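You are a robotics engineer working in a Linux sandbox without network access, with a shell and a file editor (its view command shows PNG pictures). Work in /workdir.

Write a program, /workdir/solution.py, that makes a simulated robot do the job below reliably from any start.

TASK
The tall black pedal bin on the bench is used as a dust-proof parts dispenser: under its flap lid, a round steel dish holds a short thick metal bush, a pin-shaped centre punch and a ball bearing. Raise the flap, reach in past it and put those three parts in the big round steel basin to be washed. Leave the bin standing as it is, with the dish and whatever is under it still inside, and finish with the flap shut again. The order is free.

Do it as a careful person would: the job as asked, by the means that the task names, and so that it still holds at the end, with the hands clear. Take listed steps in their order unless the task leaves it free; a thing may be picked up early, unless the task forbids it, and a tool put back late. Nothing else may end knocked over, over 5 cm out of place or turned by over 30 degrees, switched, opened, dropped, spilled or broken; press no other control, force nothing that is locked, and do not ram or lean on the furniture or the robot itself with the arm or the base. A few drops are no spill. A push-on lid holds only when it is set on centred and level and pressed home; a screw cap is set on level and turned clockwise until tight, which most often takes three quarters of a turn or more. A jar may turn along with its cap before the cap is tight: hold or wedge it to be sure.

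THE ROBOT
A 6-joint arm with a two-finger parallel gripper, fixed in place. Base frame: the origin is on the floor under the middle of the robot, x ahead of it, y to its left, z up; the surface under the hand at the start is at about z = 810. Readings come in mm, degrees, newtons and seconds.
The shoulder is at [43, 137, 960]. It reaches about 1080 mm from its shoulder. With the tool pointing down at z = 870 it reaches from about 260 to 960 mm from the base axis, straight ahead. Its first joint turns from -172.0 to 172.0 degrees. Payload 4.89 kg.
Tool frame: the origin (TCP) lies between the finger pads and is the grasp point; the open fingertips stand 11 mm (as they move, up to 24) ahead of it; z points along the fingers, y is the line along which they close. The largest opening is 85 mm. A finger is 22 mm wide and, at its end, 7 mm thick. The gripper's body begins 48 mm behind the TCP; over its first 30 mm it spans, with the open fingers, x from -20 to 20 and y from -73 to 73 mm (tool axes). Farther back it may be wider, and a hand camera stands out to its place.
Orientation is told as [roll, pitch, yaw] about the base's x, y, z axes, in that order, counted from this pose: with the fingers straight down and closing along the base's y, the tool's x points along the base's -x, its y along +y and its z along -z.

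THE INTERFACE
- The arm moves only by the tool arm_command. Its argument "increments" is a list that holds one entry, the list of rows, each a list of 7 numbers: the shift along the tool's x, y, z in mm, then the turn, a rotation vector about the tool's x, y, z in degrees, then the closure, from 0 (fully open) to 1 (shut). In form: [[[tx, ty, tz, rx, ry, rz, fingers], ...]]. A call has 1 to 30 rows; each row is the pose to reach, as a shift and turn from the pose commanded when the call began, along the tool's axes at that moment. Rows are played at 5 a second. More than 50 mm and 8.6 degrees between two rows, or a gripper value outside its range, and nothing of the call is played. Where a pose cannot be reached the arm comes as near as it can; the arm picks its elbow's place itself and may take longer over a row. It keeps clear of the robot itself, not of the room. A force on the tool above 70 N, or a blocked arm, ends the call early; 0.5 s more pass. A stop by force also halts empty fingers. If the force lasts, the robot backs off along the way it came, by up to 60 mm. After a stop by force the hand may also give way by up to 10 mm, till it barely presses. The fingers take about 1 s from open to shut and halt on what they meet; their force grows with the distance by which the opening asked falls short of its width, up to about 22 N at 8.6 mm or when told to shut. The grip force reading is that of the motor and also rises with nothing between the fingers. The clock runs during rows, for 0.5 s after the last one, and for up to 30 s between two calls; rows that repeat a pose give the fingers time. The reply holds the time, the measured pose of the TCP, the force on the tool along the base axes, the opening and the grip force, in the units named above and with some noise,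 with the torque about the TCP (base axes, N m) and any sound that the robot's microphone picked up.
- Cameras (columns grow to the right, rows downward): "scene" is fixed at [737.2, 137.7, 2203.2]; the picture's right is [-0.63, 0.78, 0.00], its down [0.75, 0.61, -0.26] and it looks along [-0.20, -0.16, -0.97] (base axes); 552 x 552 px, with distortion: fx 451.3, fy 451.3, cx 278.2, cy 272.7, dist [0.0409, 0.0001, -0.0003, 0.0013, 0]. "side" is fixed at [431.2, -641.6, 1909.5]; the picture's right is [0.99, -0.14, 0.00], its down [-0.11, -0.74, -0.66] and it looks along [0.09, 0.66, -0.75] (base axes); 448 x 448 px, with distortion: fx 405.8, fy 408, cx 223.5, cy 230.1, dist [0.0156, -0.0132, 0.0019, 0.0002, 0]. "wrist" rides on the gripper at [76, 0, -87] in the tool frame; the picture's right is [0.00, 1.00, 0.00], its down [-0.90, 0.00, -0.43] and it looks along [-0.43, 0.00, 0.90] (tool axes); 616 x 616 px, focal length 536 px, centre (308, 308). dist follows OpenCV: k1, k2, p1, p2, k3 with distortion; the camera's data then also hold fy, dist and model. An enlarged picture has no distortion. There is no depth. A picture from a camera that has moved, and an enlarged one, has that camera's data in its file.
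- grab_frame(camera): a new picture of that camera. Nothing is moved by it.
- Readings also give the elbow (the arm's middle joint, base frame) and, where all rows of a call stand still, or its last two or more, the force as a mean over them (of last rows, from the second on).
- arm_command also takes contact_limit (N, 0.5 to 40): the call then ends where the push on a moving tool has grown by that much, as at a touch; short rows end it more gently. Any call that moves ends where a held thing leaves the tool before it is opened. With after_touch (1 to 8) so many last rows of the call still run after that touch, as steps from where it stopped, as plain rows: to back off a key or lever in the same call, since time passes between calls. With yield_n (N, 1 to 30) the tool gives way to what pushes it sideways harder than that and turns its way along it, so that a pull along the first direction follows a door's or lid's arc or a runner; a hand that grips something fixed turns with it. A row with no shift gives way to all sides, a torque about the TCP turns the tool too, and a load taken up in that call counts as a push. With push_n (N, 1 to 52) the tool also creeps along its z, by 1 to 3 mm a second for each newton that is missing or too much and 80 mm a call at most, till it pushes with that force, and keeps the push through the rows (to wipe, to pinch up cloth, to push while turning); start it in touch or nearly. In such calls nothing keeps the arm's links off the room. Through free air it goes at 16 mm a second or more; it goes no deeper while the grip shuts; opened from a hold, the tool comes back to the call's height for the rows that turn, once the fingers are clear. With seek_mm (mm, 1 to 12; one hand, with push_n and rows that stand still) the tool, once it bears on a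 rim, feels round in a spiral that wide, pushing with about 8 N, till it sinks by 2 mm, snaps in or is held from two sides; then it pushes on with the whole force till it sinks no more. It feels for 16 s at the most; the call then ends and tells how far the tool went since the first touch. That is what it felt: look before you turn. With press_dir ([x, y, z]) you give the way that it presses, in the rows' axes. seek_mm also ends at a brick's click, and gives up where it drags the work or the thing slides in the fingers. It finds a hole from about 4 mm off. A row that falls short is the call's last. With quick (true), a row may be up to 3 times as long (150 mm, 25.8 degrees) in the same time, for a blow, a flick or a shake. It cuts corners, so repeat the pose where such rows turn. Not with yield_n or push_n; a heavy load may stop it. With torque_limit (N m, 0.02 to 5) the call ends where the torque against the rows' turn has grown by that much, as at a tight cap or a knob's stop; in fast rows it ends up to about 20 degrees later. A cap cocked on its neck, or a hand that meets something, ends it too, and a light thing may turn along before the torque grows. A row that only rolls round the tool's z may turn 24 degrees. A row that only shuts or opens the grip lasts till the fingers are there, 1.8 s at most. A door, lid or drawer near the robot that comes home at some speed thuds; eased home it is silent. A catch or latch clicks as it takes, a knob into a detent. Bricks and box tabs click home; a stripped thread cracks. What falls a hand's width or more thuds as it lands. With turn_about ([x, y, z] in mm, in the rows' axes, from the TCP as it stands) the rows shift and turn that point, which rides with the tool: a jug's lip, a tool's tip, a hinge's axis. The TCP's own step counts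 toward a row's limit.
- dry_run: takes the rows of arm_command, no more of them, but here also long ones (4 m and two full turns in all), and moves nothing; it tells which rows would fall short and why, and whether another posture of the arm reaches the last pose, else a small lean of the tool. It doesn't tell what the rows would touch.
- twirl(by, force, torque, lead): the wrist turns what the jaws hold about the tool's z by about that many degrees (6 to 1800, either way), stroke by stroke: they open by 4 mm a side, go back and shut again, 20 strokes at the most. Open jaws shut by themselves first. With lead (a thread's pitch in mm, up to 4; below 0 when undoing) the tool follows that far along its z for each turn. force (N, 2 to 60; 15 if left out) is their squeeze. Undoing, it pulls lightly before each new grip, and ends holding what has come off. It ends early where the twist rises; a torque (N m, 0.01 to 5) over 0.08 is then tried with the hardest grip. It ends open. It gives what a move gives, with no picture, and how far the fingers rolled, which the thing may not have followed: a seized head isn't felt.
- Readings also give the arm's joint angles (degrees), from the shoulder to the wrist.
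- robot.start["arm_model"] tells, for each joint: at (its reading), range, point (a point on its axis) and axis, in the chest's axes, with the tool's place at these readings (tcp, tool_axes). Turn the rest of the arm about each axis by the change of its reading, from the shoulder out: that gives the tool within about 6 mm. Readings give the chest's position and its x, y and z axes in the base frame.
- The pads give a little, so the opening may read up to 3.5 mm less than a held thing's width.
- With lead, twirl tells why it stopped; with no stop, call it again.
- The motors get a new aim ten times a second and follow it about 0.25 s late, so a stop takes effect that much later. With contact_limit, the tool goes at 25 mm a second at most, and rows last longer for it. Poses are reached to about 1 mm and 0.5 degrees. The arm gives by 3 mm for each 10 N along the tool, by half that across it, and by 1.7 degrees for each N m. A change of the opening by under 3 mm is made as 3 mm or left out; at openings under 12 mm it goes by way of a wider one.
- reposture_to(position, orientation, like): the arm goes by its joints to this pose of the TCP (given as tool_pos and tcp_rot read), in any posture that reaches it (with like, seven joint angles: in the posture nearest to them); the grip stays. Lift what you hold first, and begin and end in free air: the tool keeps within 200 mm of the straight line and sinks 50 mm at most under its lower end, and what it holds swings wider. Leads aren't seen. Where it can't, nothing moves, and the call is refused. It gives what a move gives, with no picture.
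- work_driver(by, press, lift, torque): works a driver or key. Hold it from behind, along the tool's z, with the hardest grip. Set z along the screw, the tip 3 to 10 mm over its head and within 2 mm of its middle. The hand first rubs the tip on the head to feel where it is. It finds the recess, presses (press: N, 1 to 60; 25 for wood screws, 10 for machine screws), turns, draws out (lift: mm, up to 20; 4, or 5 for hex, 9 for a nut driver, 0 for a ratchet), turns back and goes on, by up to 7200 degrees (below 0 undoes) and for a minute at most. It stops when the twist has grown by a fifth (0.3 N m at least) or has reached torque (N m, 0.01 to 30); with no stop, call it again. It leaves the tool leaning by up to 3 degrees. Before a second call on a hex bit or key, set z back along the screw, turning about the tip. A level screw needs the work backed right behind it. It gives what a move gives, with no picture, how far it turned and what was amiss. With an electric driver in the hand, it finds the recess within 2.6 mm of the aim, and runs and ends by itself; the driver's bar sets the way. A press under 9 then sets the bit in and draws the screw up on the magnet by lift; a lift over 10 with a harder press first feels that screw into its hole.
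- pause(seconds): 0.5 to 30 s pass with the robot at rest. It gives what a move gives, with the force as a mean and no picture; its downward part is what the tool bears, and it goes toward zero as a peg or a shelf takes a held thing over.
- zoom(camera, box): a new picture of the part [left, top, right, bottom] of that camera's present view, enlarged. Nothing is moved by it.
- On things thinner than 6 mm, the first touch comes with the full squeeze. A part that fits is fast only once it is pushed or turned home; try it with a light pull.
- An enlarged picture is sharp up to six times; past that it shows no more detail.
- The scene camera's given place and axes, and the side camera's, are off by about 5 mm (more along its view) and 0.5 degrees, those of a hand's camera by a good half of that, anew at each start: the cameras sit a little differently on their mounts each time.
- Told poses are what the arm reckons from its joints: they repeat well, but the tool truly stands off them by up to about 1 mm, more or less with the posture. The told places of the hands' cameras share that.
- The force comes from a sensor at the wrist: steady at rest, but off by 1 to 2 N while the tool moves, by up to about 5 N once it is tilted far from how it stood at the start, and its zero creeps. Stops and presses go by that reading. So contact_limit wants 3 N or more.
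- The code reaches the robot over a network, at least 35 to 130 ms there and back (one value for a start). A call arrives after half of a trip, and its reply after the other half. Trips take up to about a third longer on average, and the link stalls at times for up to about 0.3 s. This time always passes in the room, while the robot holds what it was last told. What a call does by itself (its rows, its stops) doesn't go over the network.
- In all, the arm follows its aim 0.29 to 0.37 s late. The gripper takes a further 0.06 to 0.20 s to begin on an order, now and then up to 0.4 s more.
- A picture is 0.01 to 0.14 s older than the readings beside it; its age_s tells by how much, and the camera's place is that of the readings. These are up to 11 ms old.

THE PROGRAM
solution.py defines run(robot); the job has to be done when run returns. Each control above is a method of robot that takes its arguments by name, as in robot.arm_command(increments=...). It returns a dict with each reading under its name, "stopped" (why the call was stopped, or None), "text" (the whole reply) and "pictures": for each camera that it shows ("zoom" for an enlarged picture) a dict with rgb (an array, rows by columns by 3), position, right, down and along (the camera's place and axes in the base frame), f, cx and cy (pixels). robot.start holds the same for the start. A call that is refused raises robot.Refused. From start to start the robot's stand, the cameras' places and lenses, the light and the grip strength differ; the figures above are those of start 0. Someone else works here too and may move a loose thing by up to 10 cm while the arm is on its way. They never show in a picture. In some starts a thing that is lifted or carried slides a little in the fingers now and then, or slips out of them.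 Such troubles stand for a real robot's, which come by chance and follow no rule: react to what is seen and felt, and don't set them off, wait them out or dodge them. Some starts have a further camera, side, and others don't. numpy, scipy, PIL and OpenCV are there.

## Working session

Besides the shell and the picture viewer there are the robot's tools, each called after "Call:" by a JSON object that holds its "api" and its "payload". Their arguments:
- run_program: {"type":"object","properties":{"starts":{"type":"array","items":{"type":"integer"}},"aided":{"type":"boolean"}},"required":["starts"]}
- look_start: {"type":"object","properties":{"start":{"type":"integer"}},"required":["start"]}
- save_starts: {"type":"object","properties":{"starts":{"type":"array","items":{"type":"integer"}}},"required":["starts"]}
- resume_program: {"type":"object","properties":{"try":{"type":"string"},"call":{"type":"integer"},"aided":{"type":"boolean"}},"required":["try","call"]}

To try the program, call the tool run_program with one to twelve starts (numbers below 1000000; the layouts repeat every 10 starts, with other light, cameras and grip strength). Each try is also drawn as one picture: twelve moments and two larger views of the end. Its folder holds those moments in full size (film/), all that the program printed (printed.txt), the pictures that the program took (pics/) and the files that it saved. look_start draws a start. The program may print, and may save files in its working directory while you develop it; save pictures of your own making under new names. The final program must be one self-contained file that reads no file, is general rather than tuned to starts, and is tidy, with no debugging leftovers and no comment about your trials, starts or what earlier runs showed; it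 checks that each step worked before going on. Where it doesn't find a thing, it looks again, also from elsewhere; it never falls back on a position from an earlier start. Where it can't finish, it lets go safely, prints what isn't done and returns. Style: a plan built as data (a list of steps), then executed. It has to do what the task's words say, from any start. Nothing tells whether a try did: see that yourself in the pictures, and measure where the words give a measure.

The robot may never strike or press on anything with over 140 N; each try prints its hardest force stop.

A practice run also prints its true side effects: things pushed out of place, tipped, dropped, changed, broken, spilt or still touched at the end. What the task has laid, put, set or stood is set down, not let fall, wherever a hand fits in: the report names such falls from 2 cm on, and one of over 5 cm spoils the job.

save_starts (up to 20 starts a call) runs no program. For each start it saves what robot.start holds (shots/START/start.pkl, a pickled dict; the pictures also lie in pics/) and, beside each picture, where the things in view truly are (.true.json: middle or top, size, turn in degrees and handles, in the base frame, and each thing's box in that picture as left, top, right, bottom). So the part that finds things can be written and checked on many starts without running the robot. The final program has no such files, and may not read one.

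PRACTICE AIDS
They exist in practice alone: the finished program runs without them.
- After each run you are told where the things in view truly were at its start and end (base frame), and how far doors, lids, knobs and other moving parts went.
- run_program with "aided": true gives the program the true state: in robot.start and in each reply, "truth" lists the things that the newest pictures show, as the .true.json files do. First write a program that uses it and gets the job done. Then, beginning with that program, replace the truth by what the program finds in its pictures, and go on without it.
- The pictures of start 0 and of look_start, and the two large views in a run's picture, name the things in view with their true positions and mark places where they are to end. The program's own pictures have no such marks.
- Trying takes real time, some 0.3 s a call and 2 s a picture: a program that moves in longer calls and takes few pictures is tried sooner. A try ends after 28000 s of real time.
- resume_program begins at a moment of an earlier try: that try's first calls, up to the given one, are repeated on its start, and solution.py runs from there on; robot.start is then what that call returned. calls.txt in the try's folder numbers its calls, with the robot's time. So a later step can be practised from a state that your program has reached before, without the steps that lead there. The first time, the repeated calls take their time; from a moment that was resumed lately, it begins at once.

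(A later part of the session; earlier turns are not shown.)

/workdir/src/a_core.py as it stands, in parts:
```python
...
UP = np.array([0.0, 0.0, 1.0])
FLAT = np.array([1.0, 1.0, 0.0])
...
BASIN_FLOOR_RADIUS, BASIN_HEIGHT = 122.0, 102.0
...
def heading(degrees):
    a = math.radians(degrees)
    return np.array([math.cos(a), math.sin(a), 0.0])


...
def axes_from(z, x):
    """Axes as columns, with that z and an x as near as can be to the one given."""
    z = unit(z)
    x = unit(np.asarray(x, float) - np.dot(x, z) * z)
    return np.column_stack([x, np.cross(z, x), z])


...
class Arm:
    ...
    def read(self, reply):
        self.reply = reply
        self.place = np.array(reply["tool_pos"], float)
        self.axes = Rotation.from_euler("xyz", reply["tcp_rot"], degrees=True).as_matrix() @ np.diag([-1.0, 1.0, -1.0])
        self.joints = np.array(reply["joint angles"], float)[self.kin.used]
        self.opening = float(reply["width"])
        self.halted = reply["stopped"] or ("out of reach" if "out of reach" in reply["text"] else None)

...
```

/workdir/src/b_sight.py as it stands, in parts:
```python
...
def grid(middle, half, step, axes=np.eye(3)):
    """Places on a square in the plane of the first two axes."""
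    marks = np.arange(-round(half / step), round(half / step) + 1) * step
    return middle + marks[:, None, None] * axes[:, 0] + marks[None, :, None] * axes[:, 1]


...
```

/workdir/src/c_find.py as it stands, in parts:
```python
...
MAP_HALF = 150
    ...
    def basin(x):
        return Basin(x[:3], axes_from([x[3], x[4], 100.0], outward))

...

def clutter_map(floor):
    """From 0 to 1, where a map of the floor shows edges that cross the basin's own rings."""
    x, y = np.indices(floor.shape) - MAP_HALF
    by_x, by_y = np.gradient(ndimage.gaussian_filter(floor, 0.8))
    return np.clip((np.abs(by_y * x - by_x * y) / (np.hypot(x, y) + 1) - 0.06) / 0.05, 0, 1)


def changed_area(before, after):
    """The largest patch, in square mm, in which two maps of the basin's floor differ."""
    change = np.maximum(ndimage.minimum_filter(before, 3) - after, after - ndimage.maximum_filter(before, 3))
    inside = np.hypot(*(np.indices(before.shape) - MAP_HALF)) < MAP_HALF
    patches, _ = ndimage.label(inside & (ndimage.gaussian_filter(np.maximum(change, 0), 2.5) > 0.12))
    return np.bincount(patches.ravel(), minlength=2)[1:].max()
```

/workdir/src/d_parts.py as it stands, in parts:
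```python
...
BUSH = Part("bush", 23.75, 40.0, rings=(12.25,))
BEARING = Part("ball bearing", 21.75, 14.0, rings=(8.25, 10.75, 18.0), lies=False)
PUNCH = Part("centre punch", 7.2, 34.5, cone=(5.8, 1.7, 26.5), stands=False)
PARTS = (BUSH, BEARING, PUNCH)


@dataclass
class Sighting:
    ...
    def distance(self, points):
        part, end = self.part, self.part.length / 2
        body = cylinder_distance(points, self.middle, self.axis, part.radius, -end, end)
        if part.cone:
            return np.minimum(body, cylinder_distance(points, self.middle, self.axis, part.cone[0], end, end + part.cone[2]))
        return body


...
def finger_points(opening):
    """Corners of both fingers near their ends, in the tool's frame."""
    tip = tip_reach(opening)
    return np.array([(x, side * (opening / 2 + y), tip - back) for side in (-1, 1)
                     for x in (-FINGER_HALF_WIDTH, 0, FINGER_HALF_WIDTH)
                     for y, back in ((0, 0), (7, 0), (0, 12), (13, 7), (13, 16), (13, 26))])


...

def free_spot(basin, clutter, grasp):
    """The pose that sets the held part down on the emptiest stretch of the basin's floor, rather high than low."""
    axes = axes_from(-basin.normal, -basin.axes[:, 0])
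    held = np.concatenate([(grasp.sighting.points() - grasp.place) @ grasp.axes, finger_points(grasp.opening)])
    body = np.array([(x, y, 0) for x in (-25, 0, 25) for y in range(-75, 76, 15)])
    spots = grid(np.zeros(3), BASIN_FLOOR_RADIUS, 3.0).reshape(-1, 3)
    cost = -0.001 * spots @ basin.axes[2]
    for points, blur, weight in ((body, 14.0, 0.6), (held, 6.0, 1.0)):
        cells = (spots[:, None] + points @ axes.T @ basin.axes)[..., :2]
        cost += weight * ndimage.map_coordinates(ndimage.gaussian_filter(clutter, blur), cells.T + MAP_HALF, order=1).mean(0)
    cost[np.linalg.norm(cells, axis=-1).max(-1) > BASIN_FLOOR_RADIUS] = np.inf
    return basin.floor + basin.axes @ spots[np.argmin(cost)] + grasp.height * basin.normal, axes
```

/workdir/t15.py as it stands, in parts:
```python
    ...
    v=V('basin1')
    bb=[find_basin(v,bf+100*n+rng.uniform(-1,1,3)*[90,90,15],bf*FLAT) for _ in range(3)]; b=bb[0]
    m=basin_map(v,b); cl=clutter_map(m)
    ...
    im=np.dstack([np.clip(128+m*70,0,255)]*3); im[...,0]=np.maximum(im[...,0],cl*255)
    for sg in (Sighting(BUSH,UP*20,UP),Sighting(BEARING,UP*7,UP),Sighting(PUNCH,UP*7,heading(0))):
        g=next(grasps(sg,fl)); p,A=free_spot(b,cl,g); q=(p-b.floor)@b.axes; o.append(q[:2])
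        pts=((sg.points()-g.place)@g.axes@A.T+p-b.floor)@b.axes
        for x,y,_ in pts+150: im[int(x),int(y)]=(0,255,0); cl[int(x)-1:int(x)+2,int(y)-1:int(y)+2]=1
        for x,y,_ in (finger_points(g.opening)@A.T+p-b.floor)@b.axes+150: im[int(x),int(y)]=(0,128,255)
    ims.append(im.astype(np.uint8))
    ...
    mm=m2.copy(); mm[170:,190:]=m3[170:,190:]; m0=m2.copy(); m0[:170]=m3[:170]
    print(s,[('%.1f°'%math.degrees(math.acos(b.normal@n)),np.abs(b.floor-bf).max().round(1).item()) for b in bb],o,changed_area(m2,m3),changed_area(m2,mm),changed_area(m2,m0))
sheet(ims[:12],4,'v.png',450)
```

View /workdir/v.png

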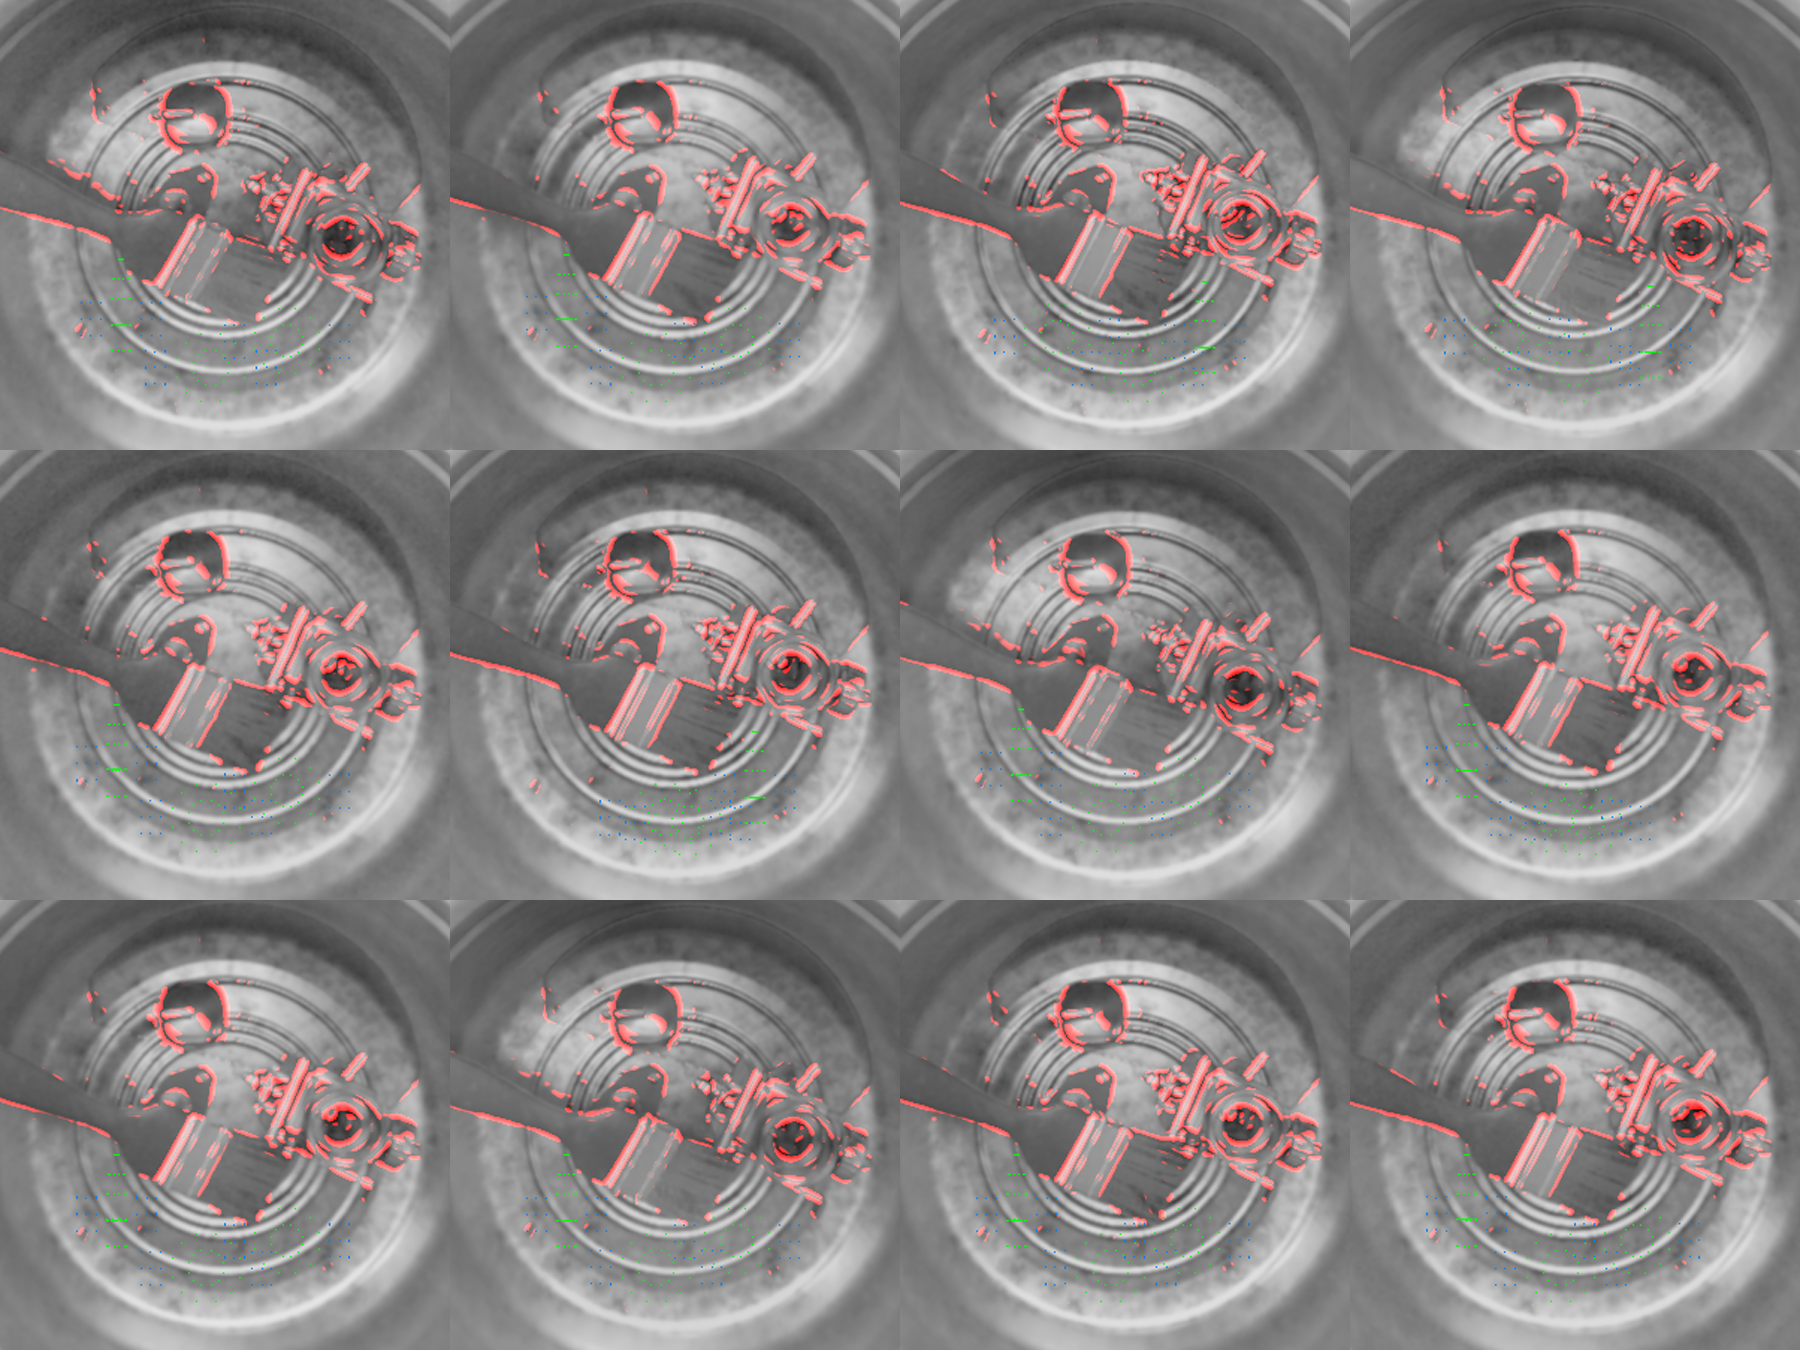

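```bash
cd /workdir && python3 - <<'EOF'
s=open('src/c_find.py').read()
a=s.index('def clutter_map(')
s=s[:a]+'''def clutter_map(floor):
    """1 where a map of the floor shows things, by their edges across the basin's own rings, else 0."""
    x, y = np.indices(floor.shape) - MAP_HALF
    by_x, by_y = np.gradient(ndimage.gaussian_filter(floor, 0.8))
    patches, _ = ndimage.label(np.abs(by_y * x - by_x * y) > 0.075 * (np.hypot(x, y) + 1))
    edges = (patches > 0) & (np.bincount(patches.ravel())[patches] > 25)
    return cv2.morphologyEx(edges.astype(np.float32), cv2.MORPH_CLOSE, cv2.getStructuringElement(cv2.MORPH_ELLIPSE, (31, 31)))


def changed_area(before, after, spot, reach):
    """The largest patch within reach of a spot, in square mm, in which two maps of the basin's floor differ."""
    change = np.maximum(ndimage.minimum_filter(before, 3) - after, after - ndimage.maximum_filter(before, 3))
    x, y = np.indices(before.shape) - MAP_HALF
    near = np.hypot(x - spot[0], y - spot[1]) < reach
    patches, _ = ndimage.label(near & (ndimage.gaussian_filter(np.maximum(change, 0), 2.5) > 0.12))
    return np.bincount(patches.ravel(), minlength=2)[1:].max()
'''
open('src/c_find.py','w').write(s)
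s=open('src/d_parts.py').read()
a=s.index('def free_spot(')
s=s[:a]+'''def free_spots(basin, clutter, grasp, taken):
    """Poses that set the held part on the basin's floor, the emptiest and highest first, each with the part as it then lies.

    The parts, those in taken too, are given in the basin's own axes.
    """
    def in_hand(points):
        return (points - grasp.place) @ grasp.axes

    held = np.concatenate([in_hand(grasp.sighting.points()), finger_points(grasp.width + RELEASE_PLAY)])
    body = np.array([(x, y, 0) for x in (-25, 0, 25) for y in range(-75, 76, 15)])
    spots = grid(grasp.height * UP, BASIN_FLOOR_RADIUS, 4.0).reshape(-1, 3)
    options = []
    for yaw in (0, -25, 25):
        axes = axes_from(-UP, heading(180 + yaw))
        inside = spots[np.linalg.norm((spots[:, None] + held @ axes.T) * FLAT, axis=-1).max(-1) < BASIN_FLOOR_RADIUS]
        cost = 0.0004 * abs(yaw) - 0.001 * inside @ basin.axes[2]
        for points, blur, weight in ((body, 14.0, 0.6), (held, 6.0, 1.0)):
            cells = (inside[:, None] + points @ axes.T)[..., :2] + MAP_HALF
            cost += weight * ndimage.map_coordinates(ndimage.gaussian_filter(clutter, blur), cells.T, order=1).mean(0)
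        for other in taken:
            cost += 0.02 * np.maximum(8 - other.distance(inside[:, None] + held @ axes.T).min(-1), 0)
        options += [(c, spot, axes) for c, spot in zip(cost, inside)]
    for _, spot, axes in sorted(options, key=lambda o: o[0]):
        lying = replace(grasp.sighting, middle=spot + axes @ in_hand(grasp.sighting.middle),
                        axis=axes @ grasp.axes.T @ grasp.sighting.axis)
        yield (basin.floor + basin.axes @ spot, basin.axes @ axes), lying
'''
s=s.replace("PARTS = (BUSH, BEARING, PUNCH)\n","PARTS = (BUSH, BEARING, PUNCH)\nRELEASE_PLAY = 9.0\n")
open('src/d_parts.py','w').write(s)
s=open('t15.py').read()
s=s.replace("    for sg in","    taken=[]\n    for sg in").replace("p,A=free_spot(b,cl,g)","(p,A),ly=next(free_spots(b,cl,g,taken)); o.append([t.distance(ly.points()).min().round().item() for t in taken]); taken.append(ly)")
s=s.replace("im[int(x),int(y)]=(0,255,0); cl[int(x)-1:int(x)+2,int(y)-1:int(y)+2]=1","im[int(x)-1:int(x)+1,int(y)-1:int(y)+1]=(0,255,0)")
s=s.replace("changed_area(m2,m3),changed_area(m2,mm),changed_area(m2,m0)","changed_area(m2,m3,(0,0),150),changed_area(m2,mm,(62,58),50)").replace("range(3)]","range(1)]").replace("im[int(x),int(y)]=(0,128,255)","im[int(x)-1:int(x)+1,int(y)-1:int(y)+1]=(0,128,255)")
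open('t15.py','w').write(s)
EOF
python3 t15.py
```

```text
0 [('0.4°', 2.2)] [[], array([ 96., -12.]), [29.0], array([ 52., -72.]), [25.0, 89.0], array([88., 44.])] 4066 476
1 [('0.4°', 1.6)] [[], array([ 96., -16.]), [28.0], array([80., 56.]), [44.0, 106.0], array([ 56., -80.])] 3935 442
2 [('0.6°', 1.9)] [[], array([ 96., -16.]), [28.0], array([80., 56.]), [22.0, 96.0], array([ 68., -68.])] 4095 648
3 [('0.3°', 1.7)] [[], array([ 96., -12.]), [29.0], array([ 52., -72.]), [30.0, 93.0], array([84., 48.])] 4023 609
4 [('0.2°', 1.3)] [[], array([ 96., -16.]), [28.0], array([80., 56.]), [22.0, 96.0], array([ 68., -68.])] 3942 432
5 [('0.3°', 0.4)] [[], array([ 96., -16.]), [28.0], array([80., 56.]), [37.0, 100.0], array([ 64., -76.])] 3981 462
6 [('0.3°', 0.8)] [[], array([ 96., -16.]), [28.0], array([80., 56.]), [22.0, 96.0], array([ 68., -68.])] 4038 503
7 [('0.7°', 1.2)] [[], array([ 96., -16.]), [28.0], array([80., 56.]), [44.0, 106.0], array([ 56., -80.])] 3993 403
9 [('0.6°', 2.4)] [[], array([ 96., -16.]), [28.0], array([80., 56.]), [22.0, 96.0], array([ 68., -68.])] 3971 440
10 [('0.8°', 1.9)] [[], array([ 96., -12.]), [29.0], array([ 52., -72.]), [30.0, 93.0], array([84., 48.])] 4034 516
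11 [('0.6°', 2.4)] [[], array([ 96., -16.]), [28.0], array([80., 56.]), [22.0, 96.0], array([ 68., -68.])] 4035 347
12 [('0.5°', 1.1)] [[], array([ 96., -16.]), [28.0], array([80., 56.]), [22.0, 96.0], array([ 68., -68.])] 4013 450
13 [('0.7°', 2.9)] [[], array([ 96., -12.]), [29.0], array([ 52., -72.]), [30.0, 93.0], array([84., 48.])] 4036 637
14 [('0.4°', 1.0)] [[], array([ 96., -12.]), [29.0], array([ 52., -72.]), [30.0, 93.0], array([84., 48.])] 4041 471
15 [('0.5°', 1.1)] [[], array([96., -8.]), [27.0], array([ 56., -68.]), [34.0, 96.0], array([80., 56.])] 4032 567
16 [('0.5°', 2.2)] [[], array([ 96., -16.]), [28.0], array([80., 56.]), [22.0, 96.0], array([ 68., -68.])] 4040 621
17 [('0.5°', 2.1)] [[], array([ 96., -16.]), [28.0], array([ 48., -72.]), [29.0, 89.0], array([88., 44.])] 3995 453
```

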